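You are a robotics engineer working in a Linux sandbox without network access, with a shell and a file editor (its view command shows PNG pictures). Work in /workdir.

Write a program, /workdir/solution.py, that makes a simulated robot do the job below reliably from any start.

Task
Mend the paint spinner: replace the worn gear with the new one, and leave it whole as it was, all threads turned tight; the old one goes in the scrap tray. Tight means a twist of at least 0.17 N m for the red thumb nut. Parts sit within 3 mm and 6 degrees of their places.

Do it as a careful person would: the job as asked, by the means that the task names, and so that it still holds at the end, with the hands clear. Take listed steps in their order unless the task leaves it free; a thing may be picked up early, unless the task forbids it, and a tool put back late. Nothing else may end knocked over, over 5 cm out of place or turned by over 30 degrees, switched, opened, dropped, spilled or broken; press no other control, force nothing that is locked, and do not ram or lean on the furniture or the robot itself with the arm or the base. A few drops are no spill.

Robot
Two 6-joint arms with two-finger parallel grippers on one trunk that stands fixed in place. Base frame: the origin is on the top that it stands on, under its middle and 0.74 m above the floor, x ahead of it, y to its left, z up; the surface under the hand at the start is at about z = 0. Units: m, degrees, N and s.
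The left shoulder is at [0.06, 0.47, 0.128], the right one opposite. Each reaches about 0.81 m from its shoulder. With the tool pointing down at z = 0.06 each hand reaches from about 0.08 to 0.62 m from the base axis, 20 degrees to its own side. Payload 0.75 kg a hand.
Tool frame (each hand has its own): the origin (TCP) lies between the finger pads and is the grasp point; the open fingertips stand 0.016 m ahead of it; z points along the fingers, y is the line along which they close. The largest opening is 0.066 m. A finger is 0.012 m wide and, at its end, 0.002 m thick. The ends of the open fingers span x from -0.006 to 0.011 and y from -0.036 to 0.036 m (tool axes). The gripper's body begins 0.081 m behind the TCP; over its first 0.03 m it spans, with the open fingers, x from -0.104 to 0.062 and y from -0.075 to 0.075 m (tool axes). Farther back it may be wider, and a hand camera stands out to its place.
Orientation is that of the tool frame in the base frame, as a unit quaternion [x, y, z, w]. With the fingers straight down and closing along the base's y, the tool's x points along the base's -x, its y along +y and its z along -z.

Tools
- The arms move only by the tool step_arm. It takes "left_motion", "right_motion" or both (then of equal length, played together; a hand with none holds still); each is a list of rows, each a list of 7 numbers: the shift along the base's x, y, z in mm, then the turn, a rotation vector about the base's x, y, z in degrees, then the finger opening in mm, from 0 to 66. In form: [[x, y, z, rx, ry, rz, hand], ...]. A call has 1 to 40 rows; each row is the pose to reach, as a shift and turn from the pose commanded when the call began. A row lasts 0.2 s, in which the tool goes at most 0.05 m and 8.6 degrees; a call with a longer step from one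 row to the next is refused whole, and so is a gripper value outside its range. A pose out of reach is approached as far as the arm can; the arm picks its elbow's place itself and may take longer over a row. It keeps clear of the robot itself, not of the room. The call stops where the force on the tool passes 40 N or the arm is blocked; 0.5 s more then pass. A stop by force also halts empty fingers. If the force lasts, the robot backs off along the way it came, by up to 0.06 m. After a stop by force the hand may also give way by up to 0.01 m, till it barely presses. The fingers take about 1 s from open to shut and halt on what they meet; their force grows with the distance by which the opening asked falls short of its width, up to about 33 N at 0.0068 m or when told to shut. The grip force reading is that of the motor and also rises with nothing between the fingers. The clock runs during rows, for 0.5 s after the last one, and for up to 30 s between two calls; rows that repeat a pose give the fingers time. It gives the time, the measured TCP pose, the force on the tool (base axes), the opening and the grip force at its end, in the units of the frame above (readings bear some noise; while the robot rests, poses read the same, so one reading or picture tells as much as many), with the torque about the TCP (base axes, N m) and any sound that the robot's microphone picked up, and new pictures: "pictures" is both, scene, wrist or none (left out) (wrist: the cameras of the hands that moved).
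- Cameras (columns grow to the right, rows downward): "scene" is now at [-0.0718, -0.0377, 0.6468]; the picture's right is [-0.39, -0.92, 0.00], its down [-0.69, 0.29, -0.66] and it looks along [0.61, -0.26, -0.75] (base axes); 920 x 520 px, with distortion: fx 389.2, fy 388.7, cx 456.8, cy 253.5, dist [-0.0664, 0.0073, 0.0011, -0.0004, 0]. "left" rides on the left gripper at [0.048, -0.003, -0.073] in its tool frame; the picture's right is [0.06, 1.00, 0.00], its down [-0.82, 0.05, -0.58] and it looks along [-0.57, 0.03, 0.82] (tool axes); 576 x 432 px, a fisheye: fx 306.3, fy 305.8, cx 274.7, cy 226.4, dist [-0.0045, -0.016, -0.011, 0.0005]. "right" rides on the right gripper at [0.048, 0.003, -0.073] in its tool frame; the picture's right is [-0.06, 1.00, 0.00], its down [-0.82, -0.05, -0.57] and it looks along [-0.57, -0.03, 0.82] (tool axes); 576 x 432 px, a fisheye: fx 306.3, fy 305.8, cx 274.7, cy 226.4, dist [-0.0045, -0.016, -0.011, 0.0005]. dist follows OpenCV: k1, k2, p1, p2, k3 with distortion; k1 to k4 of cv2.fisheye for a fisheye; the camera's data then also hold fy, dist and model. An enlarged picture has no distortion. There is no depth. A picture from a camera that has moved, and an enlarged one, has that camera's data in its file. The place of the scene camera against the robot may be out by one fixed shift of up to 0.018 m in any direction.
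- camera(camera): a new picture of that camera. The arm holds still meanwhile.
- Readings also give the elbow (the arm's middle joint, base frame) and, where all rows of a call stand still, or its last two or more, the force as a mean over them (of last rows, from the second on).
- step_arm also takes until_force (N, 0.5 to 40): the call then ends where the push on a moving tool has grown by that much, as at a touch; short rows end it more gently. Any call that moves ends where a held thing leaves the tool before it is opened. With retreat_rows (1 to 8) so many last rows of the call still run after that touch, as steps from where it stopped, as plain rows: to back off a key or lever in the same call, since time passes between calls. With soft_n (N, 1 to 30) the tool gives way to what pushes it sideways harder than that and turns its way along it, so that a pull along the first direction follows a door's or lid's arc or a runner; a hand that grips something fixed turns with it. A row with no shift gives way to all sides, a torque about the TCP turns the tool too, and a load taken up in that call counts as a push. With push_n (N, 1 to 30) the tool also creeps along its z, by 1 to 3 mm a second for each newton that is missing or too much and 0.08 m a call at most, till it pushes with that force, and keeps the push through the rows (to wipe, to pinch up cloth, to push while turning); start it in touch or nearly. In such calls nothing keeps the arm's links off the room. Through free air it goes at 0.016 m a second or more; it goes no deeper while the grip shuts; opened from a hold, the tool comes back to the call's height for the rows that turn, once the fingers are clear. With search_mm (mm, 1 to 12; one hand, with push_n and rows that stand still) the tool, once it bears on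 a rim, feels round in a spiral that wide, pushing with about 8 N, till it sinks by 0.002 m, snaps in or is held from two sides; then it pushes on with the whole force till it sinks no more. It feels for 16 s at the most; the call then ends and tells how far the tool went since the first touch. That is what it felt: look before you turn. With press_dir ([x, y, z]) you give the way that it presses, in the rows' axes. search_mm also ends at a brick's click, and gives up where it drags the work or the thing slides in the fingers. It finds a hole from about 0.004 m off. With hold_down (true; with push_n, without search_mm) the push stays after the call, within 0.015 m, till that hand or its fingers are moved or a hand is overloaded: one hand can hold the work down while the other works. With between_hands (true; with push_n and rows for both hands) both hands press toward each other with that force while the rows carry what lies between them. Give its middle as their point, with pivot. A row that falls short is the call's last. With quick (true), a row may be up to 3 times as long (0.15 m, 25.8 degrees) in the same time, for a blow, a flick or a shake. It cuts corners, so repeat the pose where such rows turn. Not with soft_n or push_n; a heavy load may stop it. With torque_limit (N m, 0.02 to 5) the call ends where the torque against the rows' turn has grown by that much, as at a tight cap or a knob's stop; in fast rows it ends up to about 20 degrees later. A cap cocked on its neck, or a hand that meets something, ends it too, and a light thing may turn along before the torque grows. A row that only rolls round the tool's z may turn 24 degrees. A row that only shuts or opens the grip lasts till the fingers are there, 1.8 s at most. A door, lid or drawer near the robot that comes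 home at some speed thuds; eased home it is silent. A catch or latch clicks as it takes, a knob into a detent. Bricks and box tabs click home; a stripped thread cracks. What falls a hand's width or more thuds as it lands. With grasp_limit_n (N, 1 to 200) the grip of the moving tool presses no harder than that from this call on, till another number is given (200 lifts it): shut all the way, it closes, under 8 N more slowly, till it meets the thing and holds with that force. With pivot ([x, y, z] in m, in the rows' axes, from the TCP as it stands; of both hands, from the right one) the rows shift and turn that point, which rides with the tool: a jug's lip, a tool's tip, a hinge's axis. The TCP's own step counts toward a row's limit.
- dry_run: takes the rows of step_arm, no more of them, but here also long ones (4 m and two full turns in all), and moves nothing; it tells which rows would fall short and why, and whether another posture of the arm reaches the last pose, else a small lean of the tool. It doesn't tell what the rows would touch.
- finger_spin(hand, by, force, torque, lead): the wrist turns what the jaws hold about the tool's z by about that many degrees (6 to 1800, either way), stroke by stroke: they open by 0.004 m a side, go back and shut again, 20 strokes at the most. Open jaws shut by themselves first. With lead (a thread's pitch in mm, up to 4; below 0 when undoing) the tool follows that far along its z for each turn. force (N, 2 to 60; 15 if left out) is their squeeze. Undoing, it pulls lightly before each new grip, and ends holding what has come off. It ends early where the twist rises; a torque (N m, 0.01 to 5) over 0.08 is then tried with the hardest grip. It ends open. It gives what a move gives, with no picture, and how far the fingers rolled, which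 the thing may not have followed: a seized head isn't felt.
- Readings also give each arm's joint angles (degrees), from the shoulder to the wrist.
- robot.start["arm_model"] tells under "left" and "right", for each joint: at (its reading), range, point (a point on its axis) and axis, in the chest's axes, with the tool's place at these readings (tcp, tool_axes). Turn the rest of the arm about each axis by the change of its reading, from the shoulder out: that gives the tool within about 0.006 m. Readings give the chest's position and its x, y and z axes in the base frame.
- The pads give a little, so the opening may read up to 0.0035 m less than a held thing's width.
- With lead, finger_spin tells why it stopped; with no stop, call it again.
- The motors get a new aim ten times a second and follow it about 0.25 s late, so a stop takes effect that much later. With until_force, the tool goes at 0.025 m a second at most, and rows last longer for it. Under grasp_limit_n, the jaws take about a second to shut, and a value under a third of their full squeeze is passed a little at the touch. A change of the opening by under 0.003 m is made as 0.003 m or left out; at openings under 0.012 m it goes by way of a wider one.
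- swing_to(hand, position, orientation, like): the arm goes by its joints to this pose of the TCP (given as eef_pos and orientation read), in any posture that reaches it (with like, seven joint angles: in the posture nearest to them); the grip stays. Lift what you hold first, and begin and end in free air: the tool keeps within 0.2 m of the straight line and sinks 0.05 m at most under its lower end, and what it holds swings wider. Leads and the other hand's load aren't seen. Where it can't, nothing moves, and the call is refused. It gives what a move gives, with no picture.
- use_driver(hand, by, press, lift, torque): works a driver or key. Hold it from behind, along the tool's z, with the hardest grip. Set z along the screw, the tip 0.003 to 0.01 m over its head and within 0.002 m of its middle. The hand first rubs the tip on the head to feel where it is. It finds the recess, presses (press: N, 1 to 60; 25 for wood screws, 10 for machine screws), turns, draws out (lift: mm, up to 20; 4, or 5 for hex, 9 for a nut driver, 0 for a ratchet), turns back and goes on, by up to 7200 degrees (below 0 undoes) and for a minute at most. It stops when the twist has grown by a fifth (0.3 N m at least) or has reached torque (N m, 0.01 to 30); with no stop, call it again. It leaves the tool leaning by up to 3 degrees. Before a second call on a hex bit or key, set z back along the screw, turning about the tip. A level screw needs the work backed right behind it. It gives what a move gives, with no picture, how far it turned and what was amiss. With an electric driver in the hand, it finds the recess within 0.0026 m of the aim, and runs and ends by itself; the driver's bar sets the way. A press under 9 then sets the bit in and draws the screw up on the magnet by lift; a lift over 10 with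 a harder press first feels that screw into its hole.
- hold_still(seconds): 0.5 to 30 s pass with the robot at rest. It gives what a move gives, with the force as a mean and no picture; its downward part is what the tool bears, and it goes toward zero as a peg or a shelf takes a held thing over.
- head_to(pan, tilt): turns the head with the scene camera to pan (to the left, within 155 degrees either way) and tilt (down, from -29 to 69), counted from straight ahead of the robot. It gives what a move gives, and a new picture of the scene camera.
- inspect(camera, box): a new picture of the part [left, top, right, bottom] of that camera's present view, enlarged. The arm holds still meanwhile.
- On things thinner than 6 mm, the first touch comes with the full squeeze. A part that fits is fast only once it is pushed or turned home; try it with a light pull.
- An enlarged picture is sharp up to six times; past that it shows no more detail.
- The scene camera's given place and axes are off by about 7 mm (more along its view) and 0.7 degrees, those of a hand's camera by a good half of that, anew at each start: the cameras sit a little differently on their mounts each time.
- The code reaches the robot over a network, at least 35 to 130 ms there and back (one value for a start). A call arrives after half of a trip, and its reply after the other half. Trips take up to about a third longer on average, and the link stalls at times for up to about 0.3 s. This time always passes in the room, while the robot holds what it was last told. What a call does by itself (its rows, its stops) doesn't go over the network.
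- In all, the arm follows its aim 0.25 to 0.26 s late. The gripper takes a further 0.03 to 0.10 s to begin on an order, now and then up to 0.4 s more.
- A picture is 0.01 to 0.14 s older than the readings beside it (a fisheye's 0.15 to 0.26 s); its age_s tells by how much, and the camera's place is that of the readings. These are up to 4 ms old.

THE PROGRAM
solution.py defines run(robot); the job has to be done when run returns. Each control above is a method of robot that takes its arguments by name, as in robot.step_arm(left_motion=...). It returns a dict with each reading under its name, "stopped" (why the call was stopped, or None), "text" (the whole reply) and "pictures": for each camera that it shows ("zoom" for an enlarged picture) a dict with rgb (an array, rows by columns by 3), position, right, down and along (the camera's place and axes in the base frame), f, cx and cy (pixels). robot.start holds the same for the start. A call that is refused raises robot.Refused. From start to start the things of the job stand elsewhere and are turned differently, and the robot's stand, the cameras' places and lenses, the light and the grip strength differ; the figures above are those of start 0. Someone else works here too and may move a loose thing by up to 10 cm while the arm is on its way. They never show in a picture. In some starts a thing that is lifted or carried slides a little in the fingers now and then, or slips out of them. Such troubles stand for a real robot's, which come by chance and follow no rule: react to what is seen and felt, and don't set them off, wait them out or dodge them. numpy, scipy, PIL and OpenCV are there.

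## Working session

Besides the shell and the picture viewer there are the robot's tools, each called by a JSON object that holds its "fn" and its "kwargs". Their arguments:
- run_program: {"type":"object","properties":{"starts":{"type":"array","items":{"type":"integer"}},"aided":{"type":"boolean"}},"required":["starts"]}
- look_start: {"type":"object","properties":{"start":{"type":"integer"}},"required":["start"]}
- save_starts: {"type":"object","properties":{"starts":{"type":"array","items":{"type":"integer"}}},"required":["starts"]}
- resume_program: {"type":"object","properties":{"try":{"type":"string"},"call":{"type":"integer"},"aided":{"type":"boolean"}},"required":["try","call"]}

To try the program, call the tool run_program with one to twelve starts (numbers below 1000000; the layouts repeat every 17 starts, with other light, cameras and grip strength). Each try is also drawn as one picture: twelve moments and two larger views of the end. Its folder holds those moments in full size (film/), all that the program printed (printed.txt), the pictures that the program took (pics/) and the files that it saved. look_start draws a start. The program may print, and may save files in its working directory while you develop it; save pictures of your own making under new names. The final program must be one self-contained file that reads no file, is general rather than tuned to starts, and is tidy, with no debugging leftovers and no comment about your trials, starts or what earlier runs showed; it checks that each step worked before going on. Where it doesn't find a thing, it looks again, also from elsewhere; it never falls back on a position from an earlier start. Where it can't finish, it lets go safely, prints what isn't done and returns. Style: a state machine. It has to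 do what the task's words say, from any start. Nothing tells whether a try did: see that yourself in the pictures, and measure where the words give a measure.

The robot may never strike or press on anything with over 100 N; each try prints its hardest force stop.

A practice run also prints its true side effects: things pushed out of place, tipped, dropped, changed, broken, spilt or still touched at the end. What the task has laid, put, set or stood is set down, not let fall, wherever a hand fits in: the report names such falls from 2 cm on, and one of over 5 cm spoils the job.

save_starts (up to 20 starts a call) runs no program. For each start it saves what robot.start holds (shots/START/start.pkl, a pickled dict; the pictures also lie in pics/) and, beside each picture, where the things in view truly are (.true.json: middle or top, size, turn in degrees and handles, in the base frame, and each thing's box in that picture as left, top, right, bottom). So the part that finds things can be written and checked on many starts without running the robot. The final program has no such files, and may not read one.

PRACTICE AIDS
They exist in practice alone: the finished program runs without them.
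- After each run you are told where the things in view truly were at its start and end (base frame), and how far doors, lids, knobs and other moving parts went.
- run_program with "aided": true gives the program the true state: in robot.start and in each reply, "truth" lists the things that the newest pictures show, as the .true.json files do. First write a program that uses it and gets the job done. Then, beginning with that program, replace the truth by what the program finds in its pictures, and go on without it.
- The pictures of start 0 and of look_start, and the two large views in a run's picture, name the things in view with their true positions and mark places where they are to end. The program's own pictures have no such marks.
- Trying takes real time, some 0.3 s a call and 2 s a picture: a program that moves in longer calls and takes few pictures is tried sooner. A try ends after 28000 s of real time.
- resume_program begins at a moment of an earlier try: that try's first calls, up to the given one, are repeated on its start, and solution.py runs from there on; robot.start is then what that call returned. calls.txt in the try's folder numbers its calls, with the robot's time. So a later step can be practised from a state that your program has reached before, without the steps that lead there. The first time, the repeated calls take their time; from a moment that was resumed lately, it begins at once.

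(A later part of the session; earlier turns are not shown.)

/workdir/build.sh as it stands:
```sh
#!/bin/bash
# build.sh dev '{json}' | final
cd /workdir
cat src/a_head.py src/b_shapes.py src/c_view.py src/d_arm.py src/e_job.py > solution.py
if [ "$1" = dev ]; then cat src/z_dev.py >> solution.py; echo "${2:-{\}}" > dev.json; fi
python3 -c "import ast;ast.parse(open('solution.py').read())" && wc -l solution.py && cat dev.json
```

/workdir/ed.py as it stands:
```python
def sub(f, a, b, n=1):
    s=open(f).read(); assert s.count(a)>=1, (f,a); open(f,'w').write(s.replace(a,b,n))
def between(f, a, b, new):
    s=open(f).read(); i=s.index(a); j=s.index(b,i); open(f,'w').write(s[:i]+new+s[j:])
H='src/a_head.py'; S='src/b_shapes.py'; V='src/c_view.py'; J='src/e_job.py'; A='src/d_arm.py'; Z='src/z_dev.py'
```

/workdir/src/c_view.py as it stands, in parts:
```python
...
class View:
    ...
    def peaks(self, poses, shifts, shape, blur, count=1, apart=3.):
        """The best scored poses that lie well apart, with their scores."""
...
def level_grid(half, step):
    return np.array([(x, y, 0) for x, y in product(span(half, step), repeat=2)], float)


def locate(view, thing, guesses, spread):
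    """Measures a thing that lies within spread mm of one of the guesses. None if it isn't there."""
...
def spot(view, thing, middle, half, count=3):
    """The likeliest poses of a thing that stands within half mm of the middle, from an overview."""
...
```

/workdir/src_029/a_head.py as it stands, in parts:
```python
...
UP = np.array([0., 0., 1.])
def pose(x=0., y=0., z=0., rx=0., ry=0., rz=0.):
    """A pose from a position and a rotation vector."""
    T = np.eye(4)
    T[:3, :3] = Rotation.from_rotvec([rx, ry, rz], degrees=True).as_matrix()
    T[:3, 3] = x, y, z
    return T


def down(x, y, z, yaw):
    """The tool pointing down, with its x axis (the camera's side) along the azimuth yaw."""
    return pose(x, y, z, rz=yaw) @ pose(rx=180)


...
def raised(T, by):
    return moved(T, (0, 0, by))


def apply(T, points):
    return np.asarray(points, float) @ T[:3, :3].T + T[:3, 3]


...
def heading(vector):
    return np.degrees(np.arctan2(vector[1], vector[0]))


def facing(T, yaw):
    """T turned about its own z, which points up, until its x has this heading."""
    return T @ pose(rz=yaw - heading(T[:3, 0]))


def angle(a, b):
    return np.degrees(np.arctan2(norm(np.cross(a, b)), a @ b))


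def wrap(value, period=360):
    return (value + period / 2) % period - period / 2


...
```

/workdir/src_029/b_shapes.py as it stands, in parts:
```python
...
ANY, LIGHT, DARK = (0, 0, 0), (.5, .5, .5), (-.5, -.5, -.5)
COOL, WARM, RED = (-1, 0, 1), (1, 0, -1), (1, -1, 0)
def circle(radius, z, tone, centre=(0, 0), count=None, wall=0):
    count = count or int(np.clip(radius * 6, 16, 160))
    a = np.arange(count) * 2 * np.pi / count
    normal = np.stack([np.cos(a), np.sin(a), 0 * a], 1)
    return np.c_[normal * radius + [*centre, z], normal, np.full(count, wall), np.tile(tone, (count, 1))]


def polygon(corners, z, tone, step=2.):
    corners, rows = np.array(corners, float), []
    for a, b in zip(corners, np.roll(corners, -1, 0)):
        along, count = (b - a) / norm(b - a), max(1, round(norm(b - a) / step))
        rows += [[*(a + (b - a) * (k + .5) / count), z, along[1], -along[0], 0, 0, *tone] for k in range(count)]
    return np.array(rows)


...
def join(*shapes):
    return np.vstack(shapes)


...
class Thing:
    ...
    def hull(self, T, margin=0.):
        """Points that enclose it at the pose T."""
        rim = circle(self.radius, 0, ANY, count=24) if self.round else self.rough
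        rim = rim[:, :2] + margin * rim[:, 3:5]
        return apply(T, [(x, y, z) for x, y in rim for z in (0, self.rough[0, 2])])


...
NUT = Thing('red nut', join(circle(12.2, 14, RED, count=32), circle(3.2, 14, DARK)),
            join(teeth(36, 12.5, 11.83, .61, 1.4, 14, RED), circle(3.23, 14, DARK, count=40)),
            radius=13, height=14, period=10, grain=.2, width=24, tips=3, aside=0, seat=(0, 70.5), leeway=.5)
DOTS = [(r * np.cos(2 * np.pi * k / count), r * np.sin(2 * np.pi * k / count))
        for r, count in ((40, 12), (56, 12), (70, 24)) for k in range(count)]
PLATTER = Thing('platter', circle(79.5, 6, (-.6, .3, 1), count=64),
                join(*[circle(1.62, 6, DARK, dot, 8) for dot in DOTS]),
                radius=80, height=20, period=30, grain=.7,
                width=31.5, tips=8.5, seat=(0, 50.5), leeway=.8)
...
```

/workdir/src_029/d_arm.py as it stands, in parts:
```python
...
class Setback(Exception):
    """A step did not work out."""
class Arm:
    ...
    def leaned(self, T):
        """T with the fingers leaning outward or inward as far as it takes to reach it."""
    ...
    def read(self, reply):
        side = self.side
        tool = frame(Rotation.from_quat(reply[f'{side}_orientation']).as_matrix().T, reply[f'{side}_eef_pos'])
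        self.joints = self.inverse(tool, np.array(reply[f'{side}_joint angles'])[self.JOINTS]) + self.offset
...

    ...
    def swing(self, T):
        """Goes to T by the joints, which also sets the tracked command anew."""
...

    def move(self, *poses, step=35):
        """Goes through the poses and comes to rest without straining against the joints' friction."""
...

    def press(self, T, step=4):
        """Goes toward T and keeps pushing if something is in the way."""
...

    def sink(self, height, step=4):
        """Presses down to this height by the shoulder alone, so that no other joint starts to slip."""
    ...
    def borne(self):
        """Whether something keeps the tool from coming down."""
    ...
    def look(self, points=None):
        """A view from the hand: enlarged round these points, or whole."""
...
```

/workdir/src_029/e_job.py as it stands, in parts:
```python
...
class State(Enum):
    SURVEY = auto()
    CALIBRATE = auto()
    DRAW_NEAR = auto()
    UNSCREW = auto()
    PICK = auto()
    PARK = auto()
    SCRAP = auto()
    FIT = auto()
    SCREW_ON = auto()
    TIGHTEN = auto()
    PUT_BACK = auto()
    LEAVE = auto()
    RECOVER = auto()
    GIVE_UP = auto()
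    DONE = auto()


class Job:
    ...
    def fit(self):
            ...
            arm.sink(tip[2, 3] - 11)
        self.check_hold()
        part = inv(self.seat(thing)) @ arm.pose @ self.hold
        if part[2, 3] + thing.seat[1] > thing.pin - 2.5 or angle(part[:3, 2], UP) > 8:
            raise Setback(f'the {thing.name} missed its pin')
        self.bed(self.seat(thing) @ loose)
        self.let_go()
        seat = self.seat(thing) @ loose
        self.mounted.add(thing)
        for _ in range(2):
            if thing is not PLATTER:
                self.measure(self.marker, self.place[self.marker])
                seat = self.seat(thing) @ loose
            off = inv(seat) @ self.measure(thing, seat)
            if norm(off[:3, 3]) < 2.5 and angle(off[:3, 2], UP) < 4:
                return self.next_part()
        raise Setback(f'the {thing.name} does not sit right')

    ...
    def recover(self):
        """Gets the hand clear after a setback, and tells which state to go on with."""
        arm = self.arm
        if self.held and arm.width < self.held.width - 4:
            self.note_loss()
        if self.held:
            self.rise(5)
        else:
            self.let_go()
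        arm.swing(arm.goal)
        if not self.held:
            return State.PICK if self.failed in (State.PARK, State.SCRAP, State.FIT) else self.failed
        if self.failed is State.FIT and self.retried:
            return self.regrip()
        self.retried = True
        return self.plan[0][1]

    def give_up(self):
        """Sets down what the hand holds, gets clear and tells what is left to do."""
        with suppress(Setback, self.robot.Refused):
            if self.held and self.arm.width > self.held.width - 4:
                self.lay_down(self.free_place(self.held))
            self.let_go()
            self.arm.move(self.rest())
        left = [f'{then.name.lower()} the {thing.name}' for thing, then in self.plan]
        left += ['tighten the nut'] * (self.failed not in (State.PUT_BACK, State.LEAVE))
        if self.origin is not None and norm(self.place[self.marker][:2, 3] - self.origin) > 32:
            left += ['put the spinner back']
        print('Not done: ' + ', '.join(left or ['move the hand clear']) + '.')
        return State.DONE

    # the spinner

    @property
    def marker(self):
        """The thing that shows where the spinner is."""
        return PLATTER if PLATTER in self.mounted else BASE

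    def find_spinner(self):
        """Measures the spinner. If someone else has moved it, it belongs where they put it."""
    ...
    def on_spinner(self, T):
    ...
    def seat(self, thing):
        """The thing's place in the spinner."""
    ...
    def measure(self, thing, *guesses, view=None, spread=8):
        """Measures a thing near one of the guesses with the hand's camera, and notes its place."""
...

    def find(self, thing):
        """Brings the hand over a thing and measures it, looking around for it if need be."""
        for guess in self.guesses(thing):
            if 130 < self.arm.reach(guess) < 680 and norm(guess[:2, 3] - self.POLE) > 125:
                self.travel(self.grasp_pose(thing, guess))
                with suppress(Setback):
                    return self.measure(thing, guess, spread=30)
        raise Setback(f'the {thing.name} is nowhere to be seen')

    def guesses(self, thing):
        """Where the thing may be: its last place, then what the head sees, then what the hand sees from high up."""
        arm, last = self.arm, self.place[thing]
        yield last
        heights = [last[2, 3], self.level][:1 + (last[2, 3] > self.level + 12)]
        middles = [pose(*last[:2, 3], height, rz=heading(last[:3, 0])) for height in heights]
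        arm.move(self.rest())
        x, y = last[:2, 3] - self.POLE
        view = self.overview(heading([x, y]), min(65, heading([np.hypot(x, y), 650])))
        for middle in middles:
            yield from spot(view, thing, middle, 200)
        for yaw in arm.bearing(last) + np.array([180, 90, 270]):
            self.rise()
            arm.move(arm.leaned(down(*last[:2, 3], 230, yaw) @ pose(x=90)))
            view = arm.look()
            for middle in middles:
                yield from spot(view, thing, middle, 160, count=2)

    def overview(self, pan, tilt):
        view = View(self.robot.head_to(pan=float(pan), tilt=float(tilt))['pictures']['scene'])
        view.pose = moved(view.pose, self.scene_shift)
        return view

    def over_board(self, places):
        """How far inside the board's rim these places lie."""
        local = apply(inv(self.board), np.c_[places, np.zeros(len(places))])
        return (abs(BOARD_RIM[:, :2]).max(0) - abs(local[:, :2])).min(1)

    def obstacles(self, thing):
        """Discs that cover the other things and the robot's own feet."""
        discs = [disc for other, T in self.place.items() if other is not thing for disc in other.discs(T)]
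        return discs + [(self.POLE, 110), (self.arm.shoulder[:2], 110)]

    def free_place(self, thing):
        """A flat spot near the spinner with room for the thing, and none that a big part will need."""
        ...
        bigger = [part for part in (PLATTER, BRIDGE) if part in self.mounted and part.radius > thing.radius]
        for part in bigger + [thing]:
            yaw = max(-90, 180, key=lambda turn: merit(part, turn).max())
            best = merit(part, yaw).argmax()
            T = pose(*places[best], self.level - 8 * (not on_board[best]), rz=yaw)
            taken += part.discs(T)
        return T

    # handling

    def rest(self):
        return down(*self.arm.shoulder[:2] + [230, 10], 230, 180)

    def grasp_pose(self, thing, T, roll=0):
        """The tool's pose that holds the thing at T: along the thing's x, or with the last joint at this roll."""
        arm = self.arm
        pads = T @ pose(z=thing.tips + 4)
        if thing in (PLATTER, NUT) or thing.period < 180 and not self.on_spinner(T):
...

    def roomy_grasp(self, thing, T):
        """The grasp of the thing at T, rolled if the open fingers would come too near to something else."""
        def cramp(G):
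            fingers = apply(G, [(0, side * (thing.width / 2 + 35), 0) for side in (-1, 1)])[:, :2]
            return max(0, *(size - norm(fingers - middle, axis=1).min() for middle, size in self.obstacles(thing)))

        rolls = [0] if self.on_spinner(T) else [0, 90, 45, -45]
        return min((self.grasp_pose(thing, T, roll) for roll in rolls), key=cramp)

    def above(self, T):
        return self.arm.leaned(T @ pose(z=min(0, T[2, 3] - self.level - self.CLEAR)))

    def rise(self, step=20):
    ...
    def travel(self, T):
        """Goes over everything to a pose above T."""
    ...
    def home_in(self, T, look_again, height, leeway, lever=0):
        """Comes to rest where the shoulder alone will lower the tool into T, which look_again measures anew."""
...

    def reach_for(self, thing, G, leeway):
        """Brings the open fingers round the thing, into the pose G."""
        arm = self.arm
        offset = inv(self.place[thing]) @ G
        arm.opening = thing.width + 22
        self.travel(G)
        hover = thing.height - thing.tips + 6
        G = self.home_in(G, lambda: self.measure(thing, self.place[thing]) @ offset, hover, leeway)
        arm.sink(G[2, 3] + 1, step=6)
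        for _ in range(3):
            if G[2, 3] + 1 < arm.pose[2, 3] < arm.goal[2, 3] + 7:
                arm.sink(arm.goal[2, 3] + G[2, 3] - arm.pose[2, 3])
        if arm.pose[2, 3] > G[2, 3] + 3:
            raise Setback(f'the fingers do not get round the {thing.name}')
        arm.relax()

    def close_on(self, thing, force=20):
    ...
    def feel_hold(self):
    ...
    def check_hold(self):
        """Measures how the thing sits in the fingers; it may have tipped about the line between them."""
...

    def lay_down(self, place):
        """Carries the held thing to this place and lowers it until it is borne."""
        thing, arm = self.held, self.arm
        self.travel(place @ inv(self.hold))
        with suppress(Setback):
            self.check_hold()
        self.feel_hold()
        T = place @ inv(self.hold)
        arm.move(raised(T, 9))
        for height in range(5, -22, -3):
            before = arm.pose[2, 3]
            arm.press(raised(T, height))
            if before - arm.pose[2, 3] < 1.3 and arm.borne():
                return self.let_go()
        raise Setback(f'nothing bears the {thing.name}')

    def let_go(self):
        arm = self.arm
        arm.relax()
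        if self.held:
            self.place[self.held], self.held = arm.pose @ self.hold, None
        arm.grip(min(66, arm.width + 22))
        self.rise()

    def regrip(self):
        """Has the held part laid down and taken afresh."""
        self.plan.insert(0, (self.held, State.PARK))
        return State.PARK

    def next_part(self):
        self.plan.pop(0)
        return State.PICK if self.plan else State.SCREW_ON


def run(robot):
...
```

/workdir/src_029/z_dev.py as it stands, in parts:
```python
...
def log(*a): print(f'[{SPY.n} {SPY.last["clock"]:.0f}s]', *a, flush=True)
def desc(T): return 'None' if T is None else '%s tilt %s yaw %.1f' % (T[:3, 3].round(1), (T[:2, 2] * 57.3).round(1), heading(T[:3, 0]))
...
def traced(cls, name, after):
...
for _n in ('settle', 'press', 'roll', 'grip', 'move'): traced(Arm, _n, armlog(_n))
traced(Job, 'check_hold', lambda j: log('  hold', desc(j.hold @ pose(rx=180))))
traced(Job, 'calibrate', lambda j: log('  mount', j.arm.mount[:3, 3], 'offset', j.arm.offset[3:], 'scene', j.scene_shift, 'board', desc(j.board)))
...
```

```bash
cd /workdir && cat > ea.py <<'E'
from ed import *
sub(S,'''DOTS = [''','''# The nut after a fall: the boss that it shows when upside down, and its body about the wheel's middle when on its side.
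NUT_BOSS = circle(7, 18, ANY, count=40)
LYING_NUT = apply(pose(ry=90), join(circle(12.3, -5, ANY), circle(12.3, 5, ANY), circle(7, 9, ANY))[::3, :3])
DOTS = [''')
s=open(V).read()+'''

def upturned(view, T):
    """Whether the nut that has been measured at T stands upside down."""
    return view.peaks([T], level_grid(1.5, .25), NUT_BOSS, .3)[0][1] > .38


def lying_nut(view, middle, half, step):
    """Seeks the nut on its side within half mm of the middle. Gives its pose, with x toward the boss, and a score."""
    def outline(T):
        eye = apply(inv(T), view.pose[:3, 3])
        shadow = eye + (LYING_NUT - eye) * eye[2] / (eye[2] - LYING_NUT[:, 2:])
        return polygon(cv2.convexHull(shadow[:, :2].astype(np.float32))[:, 0], 0, RED, 3)

    poses = [middle @ pose(rz=yaw) for yaw in range(0, 360, 10)]
    return max((view.peaks([T], level_grid(half, step), outline(T), step)[0] for T in poses), key=lambda peak: peak[1])
'''
open(V,'w').write(s)
sub(J,"    RECOVER = auto()\n","    RECOVER = auto()\n    RETRIEVE = auto()\n")
sub(J,"        self.mounted.add(thing)\n        for _ in range(2):","        for _ in range(2):")
sub(J,'''            if norm(off[:3, 3]) < 2.5 and angle(off[:3, 2], UP) < 4:
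''','''            if norm(off[:3, 3]) < 2.5 and angle(off[:3, 2], UP) < 4:
                self.mounted.add(thing)
''')
between(J,"        arm.swing(arm.goal)\n","    def give_up",'''        arm.swing(arm.goal)
        if self.held and self.failed is State.RETRIEVE:
            self.lay_down(self.free_place(self.held))
        if not self.held:
            carrying = self.failed in (State.PICK, State.PARK, State.SCRAP, State.FIT)
            return State.RETRIEVE if carrying and self.plan[0][0] not in self.mounted else self.failed
        if self.failed is State.FIT and self.retried:
            return self.regrip()
        self.retried = True
        return self.plan[0][1]

    def retrieve(self):
        """Finds a loose part again. The nut may have tumbled, and is then tipped back a quarter turn at a time."""
        if self.plan[0][0] is not NUT:
            self.find(self.plan[0][0])
            return State.PICK
        place = self.open_place()
        for _ in range(6):
            wheel, tilt = self.find_wheel()
            if tilt == 0:
                return State.PICK
            if tilt == 90:
                self.tip_nut(wheel, 0, place, 50)
            elif norm((wheel - place)[:2, 3]) < 25:
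                self.tip_nut(facing(wheel, heading(place[:3, 0])), -32, place, 50)
            else:
                self.tip_nut(self.roomy_grasp(NUT, self.place[NUT]) @ pose(z=12) @ pose(z=-2, rx=180), 0, place, 0)
        raise Setback('the nut does not come to stand upright')

''')
between(J,"    def find(self, thing):","    def overview(",'''    def find(self, thing):
        """Measures a thing from above, looking around for it if need be."""
        for guess in self.visit(thing):
            with suppress(Setback):
                return self.measure(thing, guess, spread=30)
        raise Setback(f'the {thing.name} is nowhere to be seen')

    def find_wheel(self):
        """Finds the nut however it lies. Gives the pose of its wheel and the tilt of its axis from upright."""
        for guess in self.visit(NUT):
            view = self.arm.look(NUT.hull(guess, 30))
            T = locate(view, NUT, [guess], 30)
            if T is not None:
                self.place[NUT] = T
                return T @ pose(z=12), 180 * upturned(view, T)
            wheel, score = lying_nut(view, raised(self.ground(guess), 12.5), 30, 2)
            if score > .5:
                wheel = raised(self.ground(wheel), 12.5)
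                wheel, score = lying_nut(self.arm.look(NUT.hull(wheel, 15)), wheel, 5, .5)
                if score > .7:
                    self.place[NUT] = self.ground(wheel)
                    return wheel, 90
        raise Setback('the red nut is nowhere to be seen')

    def visit(self, thing):
        """Brings the hand over one place after another where the thing may be."""
        for guess in self.guesses(thing):
            if 130 < self.arm.reach(guess) < 680 and norm(guess[:2, 3] - self.POLE) > 125:
                self.travel(self.grasp_pose(thing, guess))
                yield guess

    def guesses(self, thing):
        """The thing's last place and its seat, then what the head sees, then what the hand sees from high up."""
        arm, last = self.arm, self.place[thing]
        yield last
        if thing.seat[1] and thing not in self.mounted:
            yield self.seat(thing)
        heights = sorted({self.level, self.level + thing.seat[1]}, key=lambda height: abs(height - last[2, 3]))
        middles = [pose(*last[:2, 3], height, rz=heading(last[:3, 0])) for height in heights]
        arm.move(self.rest())
        x, y = last[:2, 3] - self.POLE
        view = self.overview(heading([x, y]), min(65, heading([np.hypot(x, y), 650])))
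        for middle in middles:
            yield from spot(view, thing, middle, 200)
        for yaw in arm.bearing(last) + np.array([180, 90, 270]):
            self.rise()
            arm.move(arm.leaned(down(*last[:2, 3], 230, yaw) @ pose(x=90)))
            view = arm.look()
            for middle in middles:
                yield from spot(view, thing, middle, 160, count=2)

''')
sub(J,'''    def obstacles(self, thing):''','''    def ground(self, T):
        """The level pose under T on the table, the board or the platter."""
        height = PLATTER.seat[1] + 6 if self.on_spinner(T) else -8 * (self.over_board([T[:2, 3]])[0] < 0)
        return pose(*T[:2, 3], self.level + height, rz=heading(T[:3, 0]))

    def obstacles(self, thing):''')
sub(J,'''    # handling
''','''    def open_place(self):
        """A flat spot with room for the hand to lean either way along its x, which lies across the arm."""
        def room(T):
            sweep = apply(T, [(x, 0, 0) for x in (-100, 0, 130)])[:, :2]
            gaps = [norm(sweep - middle, axis=1).min() - size for middle, size in self.obstacles(NUT)]
            return min(*gaps, 3 * abs(self.over_board([T[:2, 3]])[0]))

        spots = [pose(*self.arm.shoulder, rz=bearing) @ pose(reach, rz=side)
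                 for bearing, reach, side in product(range(0, 75, 4), range(280, 460, 20), (-90, 90))]
        return self.ground(max(spots, key=room))

    # handling
''')
between(J,"    def roomy_grasp(","    def above(",'''    def roomy_grasp(self, thing, T):
        """The grasp of the thing at T, rolled if something else is in the way of the open fingers or the camera."""
        def cramp(G):
            sides = apply(G, (thing.width / 2 + 35) * np.array([(0, -1, 0), (0, 1, 0), (1, 0, 0)]))[:, :2]
            return max(0, *(size - norm(sides - middle, axis=1).min() for middle, size in self.obstacles(thing)))

        rolls = [0] if self.on_spinner(T) else [0, 45, -45, 90, -90, 135, -135]
        return min((self.grasp_pose(thing, T, roll) for roll in rolls), key=cramp)

''')
between(J,"    def reach_for(self","        arm.sink(G[2, 3] + 1",'''    def reach_for(self, thing, G, leeway, watch=True):
        """Brings the open fingers round the thing, into the pose G, which follows the thing if it is watched."""
        arm = self.arm
        offset = inv(self.place[thing]) @ G
        arm.opening = thing.width + 22
        self.travel(G)
        G = self.home_in(G, lambda: self.measure(thing, self.place[thing]) @ offset if watch else G,
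                         thing.height - thing.tips + 6, leeway)
''')
between(J,"    def lay_down(","    def let_go(",'''    def lay_down(self, place):
        """Carries the held thing to this place and sets it down as it sits in the fingers."""
        self.travel(place @ inv(self.hold))
        with suppress(Setback):
            self.check_hold()
        self.set_down(place @ inv(self.hold))

    def set_down(self, T):
        """Lowers the tool toward T until the held thing is borne, and lets go."""
        arm = self.arm
        self.feel_hold()
        arm.move(raised(T, 9))
        for height in range(5, -22, -3):
            before = arm.pose[2, 3]
            arm.press(raised(T, height))
            if before - arm.pose[2, 3] < 1.3 and arm.borne():
                return self.let_go()
        raise Setback(f'nothing bears the {self.held.name}')

    def tip_nut(self, wheel, lean, place, new_lean):
        """Takes the nut's wheel with the hand leaning toward its x, and sets it down at the place at a new lean."""
        arm, bearing = self.arm, self.arm.bearing(wheel)
        wheel = facing(wheel, bearing + 180 + np.clip(wrap(heading(wheel[:3, 0]) - bearing - 180), -165, 165))
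        tool = pose(rx=180) @ pose(-3, 0, -12)
        self.reach_for(NUT, arm.leaned(wheel @ pose(ry=lean) @ tool), 1.5, watch=lean != 0)
        self.close_on(NUT)
        self.held, self.hold = NUT, inv(arm.pose) @ self.place[NUT]
        T = place @ pose(z=12, ry=new_lean) @ tool
        self.rise(12)
        arm.move(raised(T, self.CLEAR - 20))
        self.set_down(T)
        self.place[NUT] = place

''')
E
PYTHONPATH=. python3 ea.py && ./build.sh dev '{"resume":"/workdir/runs/029_start2/ck0091.pkl","stop":["PICK",9],"const":{"PATIENCE":3}}' && awk 'length>120' src/[a-e]*.py
```

```text
1417 solution.py
{"resume":"/workdir/runs/029_start2/ck0091.pkl","stop":["PICK",9],"const":{"PATIENCE":3}}
```

```bash
cd /workdir && cat > ea.py <<'E'
from ed import *
sub(J,"self.tip_nut(self.roomy_grasp(NUT, self.place[NUT]) @ pose(z=12) @ pose(z=-2, rx=180), 0, place, 0)","self.tip_nut(facing(wheel, heading(self.roomy_grasp(NUT, self.place[NUT])[:3, 0])), 0, place, 0)")
sub(J,"return T @ pose(z=12), 180","return T @ pose(z=13), 180")
sub(Z,"traced(Job, 'check_hold'","traced(Job, 'tip_nut', lambda j, w, a, p, b: log('  tipped', desc(w), a, desc(p), b, 'q', j.arm.joints))\n_ly = lying_nut\ndef lying_nut(v, *a):\n    T, s = _ly(v, *a); log('  lying', desc(T), '%.2f' % s); return T, s\ntraced(Job, 'check_hold'")
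E
PYTHONPATH=. python3 ea.py && ./build.sh dev '{"resume":"/workdir/runs/029_start2/ck0091.pkl","stop":["PICK",9],"const":{"PATIENCE":3}}'
```

```text
1421 solution.py
{"resume":"/workdir/runs/029_start2/ck0091.pkl","stop":["PICK",9],"const":{"PATIENCE":3}}
```

{"fn": "resume_program", "kwargs": {"try": "029_start2", "call": 91, "aided": true}}

```text
start 2: the program ran to its end; ended at 225 s after 52 calls; force stops 0; side effects: none; picture: runs/030_start2/film.png
truly, at the start (base frame, m): paint spinner base middle [0.308, -0.048, 0.049], turned -76.0 degrees; new gear middle [0.458, -0.072, 0.019], turned -5.0 degrees; grey platter middle [0.308, -0.048, 0.068], turned -76.0 degrees; red thumb nut middle [0.308, -0.048, 0.085], turned -76.0 degrees; spinner scrap top [0.275, -0.3, 0.012], turned 49.0 degrees; brown work board middle [0.338, -0.069, 0.004], turned -90.0 degrees; scrap tray middle [0.275, -0.3, 0.021], turned 49.0 degrees; leaflet middle [0.622, -0.102, 0.133], turned -88.0 degrees
truly, at the end (base frame, m): paint spinner base middle [0.308, -0.048, 0.049], turned -76.0 degrees; new gear middle [0.458, -0.071, 0.019], turned -5.0 degrees; grey platter middle [0.308, -0.048, 0.068], turned -76.0 degrees; red thumb nut middle [0.222, -0.167, 0.015], turned -24.0 degrees; spinner scrap top [0.275, -0.3, 0.012], turned 49.0 degrees; scrap tray middle [0.275, -0.3, 0.021], turned 49.0 degrees; brown work board middle [0.338, -0.069, 0.004], turned -90.0 degrees; leaflet middle [0.622, -0.102, 0.133], turned -88.0 degrees
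.3]
[121 193s]   see platter m 1.00 [306.6 -49.4  59.7] tilt [-0.   0.1] yaw 13.8 d [ 0.1 -0.1  0.2] 0.2s
[122 197s]     move [ 452.5 -392.1  136.5] e [-0.74  1.2   0.46  0.26 -0.09 -0.2 ] w 44.4 F [2.9, 0.9, -0.9]
[123 197s]   see red nut m 0.71 [ 453.3 -395.8   12.7] tilt [0.2 0.3] yaw -76.8 d [ 0.1  0.  -0.2] 0.3s
[124 199s]     move [ 452.8 -393.7  136.7] e [-0.9   1.32  0.63 -0.   -0.07  0.04] w 44.4 F [1.1, 0.5, 0.8]
[125 203s]     settle [ 457.3 -393.7   47.8] e [ 0.27  1.27 -1.04  0.2   0.07 -0.23] w 44.4 F [1.2, 0.6, -2.7]
[126 203s]   see red nut m 0.81 [ 453.8 -395.1    9.8] tilt [0.1 0.1] yaw -76.7 d [ 0.6  0.7 -2.9] 0.3s
[127 204s]     press [ 453.4 -395.1   30.9] e [ 0.46  0.64  0.98  0.07 -0.21 -0.13] w 44.4 F [-2.5, -0.1, 2.3]
[128 205s]     press [ 452.2 -395.6   27.3] e [-0.23  0.23 -0.52 -0.15  0.17 -0.01] w 44.4 F [-7.0, -0.2, -0.1]
[130 208s]     grip [ 451.9 -396.    28. ] e [-0.3  -0.4   0.72 -0.02  0.34  0.12] w 22.4 F [-7.0, -1.8, 0.1] q7 0.3 tw 0.01
[131 211s]     move [ 452.  -395.7  135.9] e [-0.18 -0.11 -0.12 -0.05  0.22  0.05] w 22.4 F [-2.0, -0.6, -0.9]
[132 211s]   see red nut m 0.79 [ 455.1 -395.   117. ] tilt [-0.1  0.1] yaw -77.0 d [ 1.  -0.1 -0.7] 0.3s
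[132 211s]   hold [-3.6  0.3 18.9] tilt [-1.3  0.3] yaw -2.3
[132 211s] STATE PARK red nut real 828
[133 215s]     move [ 221.  -168.6  137. ] e [ 1.42  2.12  1.    0.09  0.17 -0.06] w 22.4 F [0.3, 0.7, -0.9]
[134 215s]   see red nut m 0.90 [ 221.  -165.6  118.4] tilt [-0.6 -0. ] yaw -90.2 d [ 0.1 -0.2  0.3] 0.3s
[134 215s]   hold [-3.4  0.2 18.6] tilt [-1.2 -0.4] yaw -2.2
[135 217s]     move [ 219.5 -172.8   38.4] e [-0.7   0.24  1.64 -0.2   0.05  0.37] w 22.4 F [-2.2, -3.9, -1.9]
[136 218s]     press [ 220.3 -171.4   32.6] e [ 0.09  1.65 -0.06 -0.11  0.12  0.04] w 22.4 F [1.0, 0.4, 2.3]
[137 218s]     press [ 220.5 -170.9   30.7] e [ 0.29  2.15  1.04 -0.03  0.04  0.21] w 22.4 F [0.1, 0.8, 3.0]
[138 219s]     press [ 220.1 -171.5   30. ] e [-0.11  1.55  3.33  0.04 -0.04  0.21] w 22.4 F [0.4, 0.5, 9.6]
[139 220s]     press [ 220.5 -171.7   29.4] e [0.28 1.35 5.73 0.13 0.03 0.05] w 22.4 F [-2.1, -2.6, 16.1]
[141 222s]     grip [ 219.4 -171.2   29.5] e [-1.11  0.5   0.09  0.17  0.16  0.16] w 44.4 F [-0.6, 0.4, -0.4] q7 -26.4 tw -0.03
[142 224s]     move [ 221.8 -170.4  136.9] e [1.32 1.23 0.87 0.07 0.05 0.24] w 44.4 F [1.8, 4.5, 0.5]
[143 224s]   see red nut m 0.84 [ 220.5 -169.8   12.8] tilt [0.  0.7] yaw -90.7 d [ 0.7 -0.7  1.9] 0.3s
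[143 224s] STATE PICK platter real 893
```

```bash
cd /workdir && head -42 runs/030_start2/printed.txt | cut -c1-200
```

```text
[92 135s] STATE RECOVER red nut real 592
[94 136s]     grip [ 216.5 -172.3  136. ] e [-0.6   0.1  -0.2   0.08  0.08 -0.08] w 22.0 F [0.4, 0.0, -0.9] q7 -26.3 tw 0.03
[95 137s] STATE RETRIEVE red nut real 599
[96 140s]     move [ 216.9 -171.4  135.8] e [-0.33 -0.63 -0.27 -0.25 -0.09  0.05] w 22.0 F [-1.4, -2.8, -2.1]
[97 140s]   see red nut m 0.27 [ 239.  -205.8   33.6] tilt [-5.5  9.1] yaw -91.2 d [ 21.7 -35.   24.5] 4.0s
[97 140s]   lying [ 245.2 -198.8   21.6] tilt [0. 0.] yaw 80.6 0.83
[98 140s]   lying [ 243.2 -199.3   21.6] tilt [0. 0.] yaw 80.6 0.76
[100 152s]     move [ 244.3 -202.5  136.3] e [ 1.53 -0.29  0.21  0.19 -0.03 -0.19] w 46.0 F [0.8, 1.3, -0.5]
[101 156s]     settle [ 245.1 -200.6   50. ] e [-0.21 -2.02 -0.74 -0.16  0.01 -0.28] w 46.0 F [-2.0, -4.6, -2.1]
[102 159s]     settle [ 244.4 -197.6   50.2] e [-0.89  0.97 -0.44 -0.03 -0.19  0.52] w 46.0 F [0.1, 1.8, -1.6]
[103 160s]     press [ 242.7 -201.7   33.5] e [-0.25  0.33 -1.19 -0.03  0.04  0.05] w 46.0 F [-2.9, -2.7, 1.1]
[105 163s]     grip [ 242.5 -200.4   33.4] e [-0.21  1.3  -0.12  0.32 -0.03  0.  ] w 22.4 F [-0.6, 1.6, -0.1] q7 155.0 tw -0.07
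[106 166s]     move [ 243.  -200.2  136.2] e [0.32 1.42 0.1  0.15 0.11 0.01] w 22.4 F [0.3, 0.2, -0.9]
[108 174s]     move [ 453.9 -396.2  139.9] e [ 0.99 -2.19  1.81 -0.25 -0.15 -0.04] w 22.4 F [0.9, 1.4, -0.1]
[109 176s]     move [ 453.9 -395.8   40.2] e [ 1.01 -1.73  0.11 -0.08 -0.26  0.09] w 22.4 F [1.1, 0.1, -0.6]
[110 177s]     press [ 454.1 -395.7   34.6] e [ 1.22 -1.7  -1.47  0.01 -0.33  0.05] w 22.4 F [0.4, -0.5, 2.7]
[111 178s]     press [ 454.3 -395.8   32.5] e [ 1.42 -1.8  -0.56  0.02 -0.33  0.05] w 22.4 F [0.7, -0.5, 2.9]
[112 178s]     press [ 454.  -395.5   29.5] e [ 1.13 -1.49 -0.55  0.06 -0.36  0.13] w 22.4 F [2.1, -1.1, 4.6]
[113 179s]     press [ 454.  -395.6   29.2] e [ 1.13 -1.58  2.16  0.5  -0.33 -0.06] w 22.4 F [-4.5, -2.4, 9.5]
[114 180s]     press [ 454.1 -395.6   29.2] e [ 1.23 -1.58  5.16  0.5  -0.33 -0.06] w 22.4 F [-2.4, -3.1, 11.6]
[116 182s]     grip [ 453.8 -396.3   29.1] e [-0.3  -0.7  -0.1  -0.12  0.1  -0.04] w 44.4 F [-3.5, 0.2, -1.0] q7 -134.9 tw 0.03
[117 184s]     move [ 455.3 -396.2  136.4] e [ 1.16 -0.58  0.33 -0.13 -0.07 -0.32] w 44.4 F [-2.4, 0.4, -0.8]
[117 184s]   tipped [ 243.2 -199.3   21.6] tilt [0. 0.] yaw 80.6 0 [ 451.4 -386.9    9.1] tilt [ 0. -0.] yaw -78.0 50 q [ -10.24   20.16   94.46   45.67   89.39 -122.88]
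[118 189s]     move [ 450.4 -386.8  137.3] e [-0.96  0.16  1.21  0.01 -0.08 -0.  ] w 44.4 F [-4.0, 0.1, -1.9]
[119 189s]   see red nut m 0.70 [ 453.1 -395.8   12.9] tilt [0.  1.2] yaw -77.3 d [ 1.8 -8.9  3.8] 0.8s
[119 189s] STATE PICK red nut real 759
[120 193s]     move [307.1 -43.9 135.1] e [-0.5   3.16 -0.98  0.02  0.03  0.03] w 44.4 F [4.6, 8.2, 1.3]
[121 193s]   see platter m 1.00 [306.6 -49.4  59.7] tilt [-0.   0.1] yaw 13.8 d [ 0.1 -0.1  0.2] 0.2s
[122 197s]     move [ 452.5 -392.1  136.5] e [-0.74  1.2   0.46  0.26 -0.09 -0.2 ] w 44.4 F [2.9, 0.9, -0.9]
[123 197s]   see red nut m 0.71 [ 453.3 -395.8   12.7] tilt [0.2 0.3] yaw -76.8 d [ 0.1  0.  -0.2] 0.3s
[124 199s]     move [ 452.8 -393.7  136.7] e [-0.9   1.32  0.63 -0.   -0.07  0.04] w 44.4 F [1.1, 0.5, 0.8]
[125 203s]     settle [ 457.3 -393.7   47.8] e [ 0.27  1.27 -1.04  0.2   0.07 -0.23] w 44.4 F [1.2, 0.6, -2.7]
[126 203s]   see red nut m 0.81 [ 453.8 -395.1    9.8] tilt [0.1 0.1] yaw -76.7 d [ 0.6  0.7 -2.9] 0.3s
[127 204s]     press [ 453.4 -395.1   30.9] e [ 0.46  0.64  0.98  0.07 -0.21 -0.13] w 44.4 F [-2.5, -0.1, 2.3]
[128 205s]     press [ 452.2 -395.6   27.3] e [-0.23  0.23 -0.52 -0.15  0.17 -0.01] w 44.4 F [-7.0, -0.2, -0.1]
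[130 208s]     grip [ 451.9 -396.    28. ] e [-0.3  -0.4   0.72 -0.02  0.34  0.12] w 22.4 F [-7.0, -1.8, 0.1] q7 0.3 tw 0.01
[131 211s]     move [ 452.  -395.7  135.9] e [-0.18 -0.11 -0.12 -0.05  0.22  0.05] w 22.4 F [-2.0, -0.6, -0.9]
[132 211s]   see red nut m 0.79 [ 455.1 -395.   117. ] tilt [-0.1  0.1] yaw -77.0 d [ 1.  -0.1 -0.7] 0.3s
[132 211s]   hold [-3.6  0.3 18.9] tilt [-1.3  0.3] yaw -2.3
[132 211s] STATE PARK red nut real 828
[133 215s]     move [ 221.  -168.6  137. ] e [ 1.42  2.12  1.    0.09  0.17 -0.06] w 22.4 F [0.3, 0.7, -0.9]
[134 215s]   see red nut m 0.90 [ 221.  -165.6  118.4] tilt [-0.6 -0. ] yaw -90.2 d [ 0.1 -0.2  0.3] 0.3s
```

```bash
cd /workdir && ./build.sh dev '{"drop":2,"p":0.8,"ph":0,"stop":["PICK",9],"const":{"PATIENCE":5}}'
```

```text
1421 solution.py
{"drop":2,"p":0.8,"ph":0,"stop":["PICK",9],"const":{"PATIENCE":5}}
```

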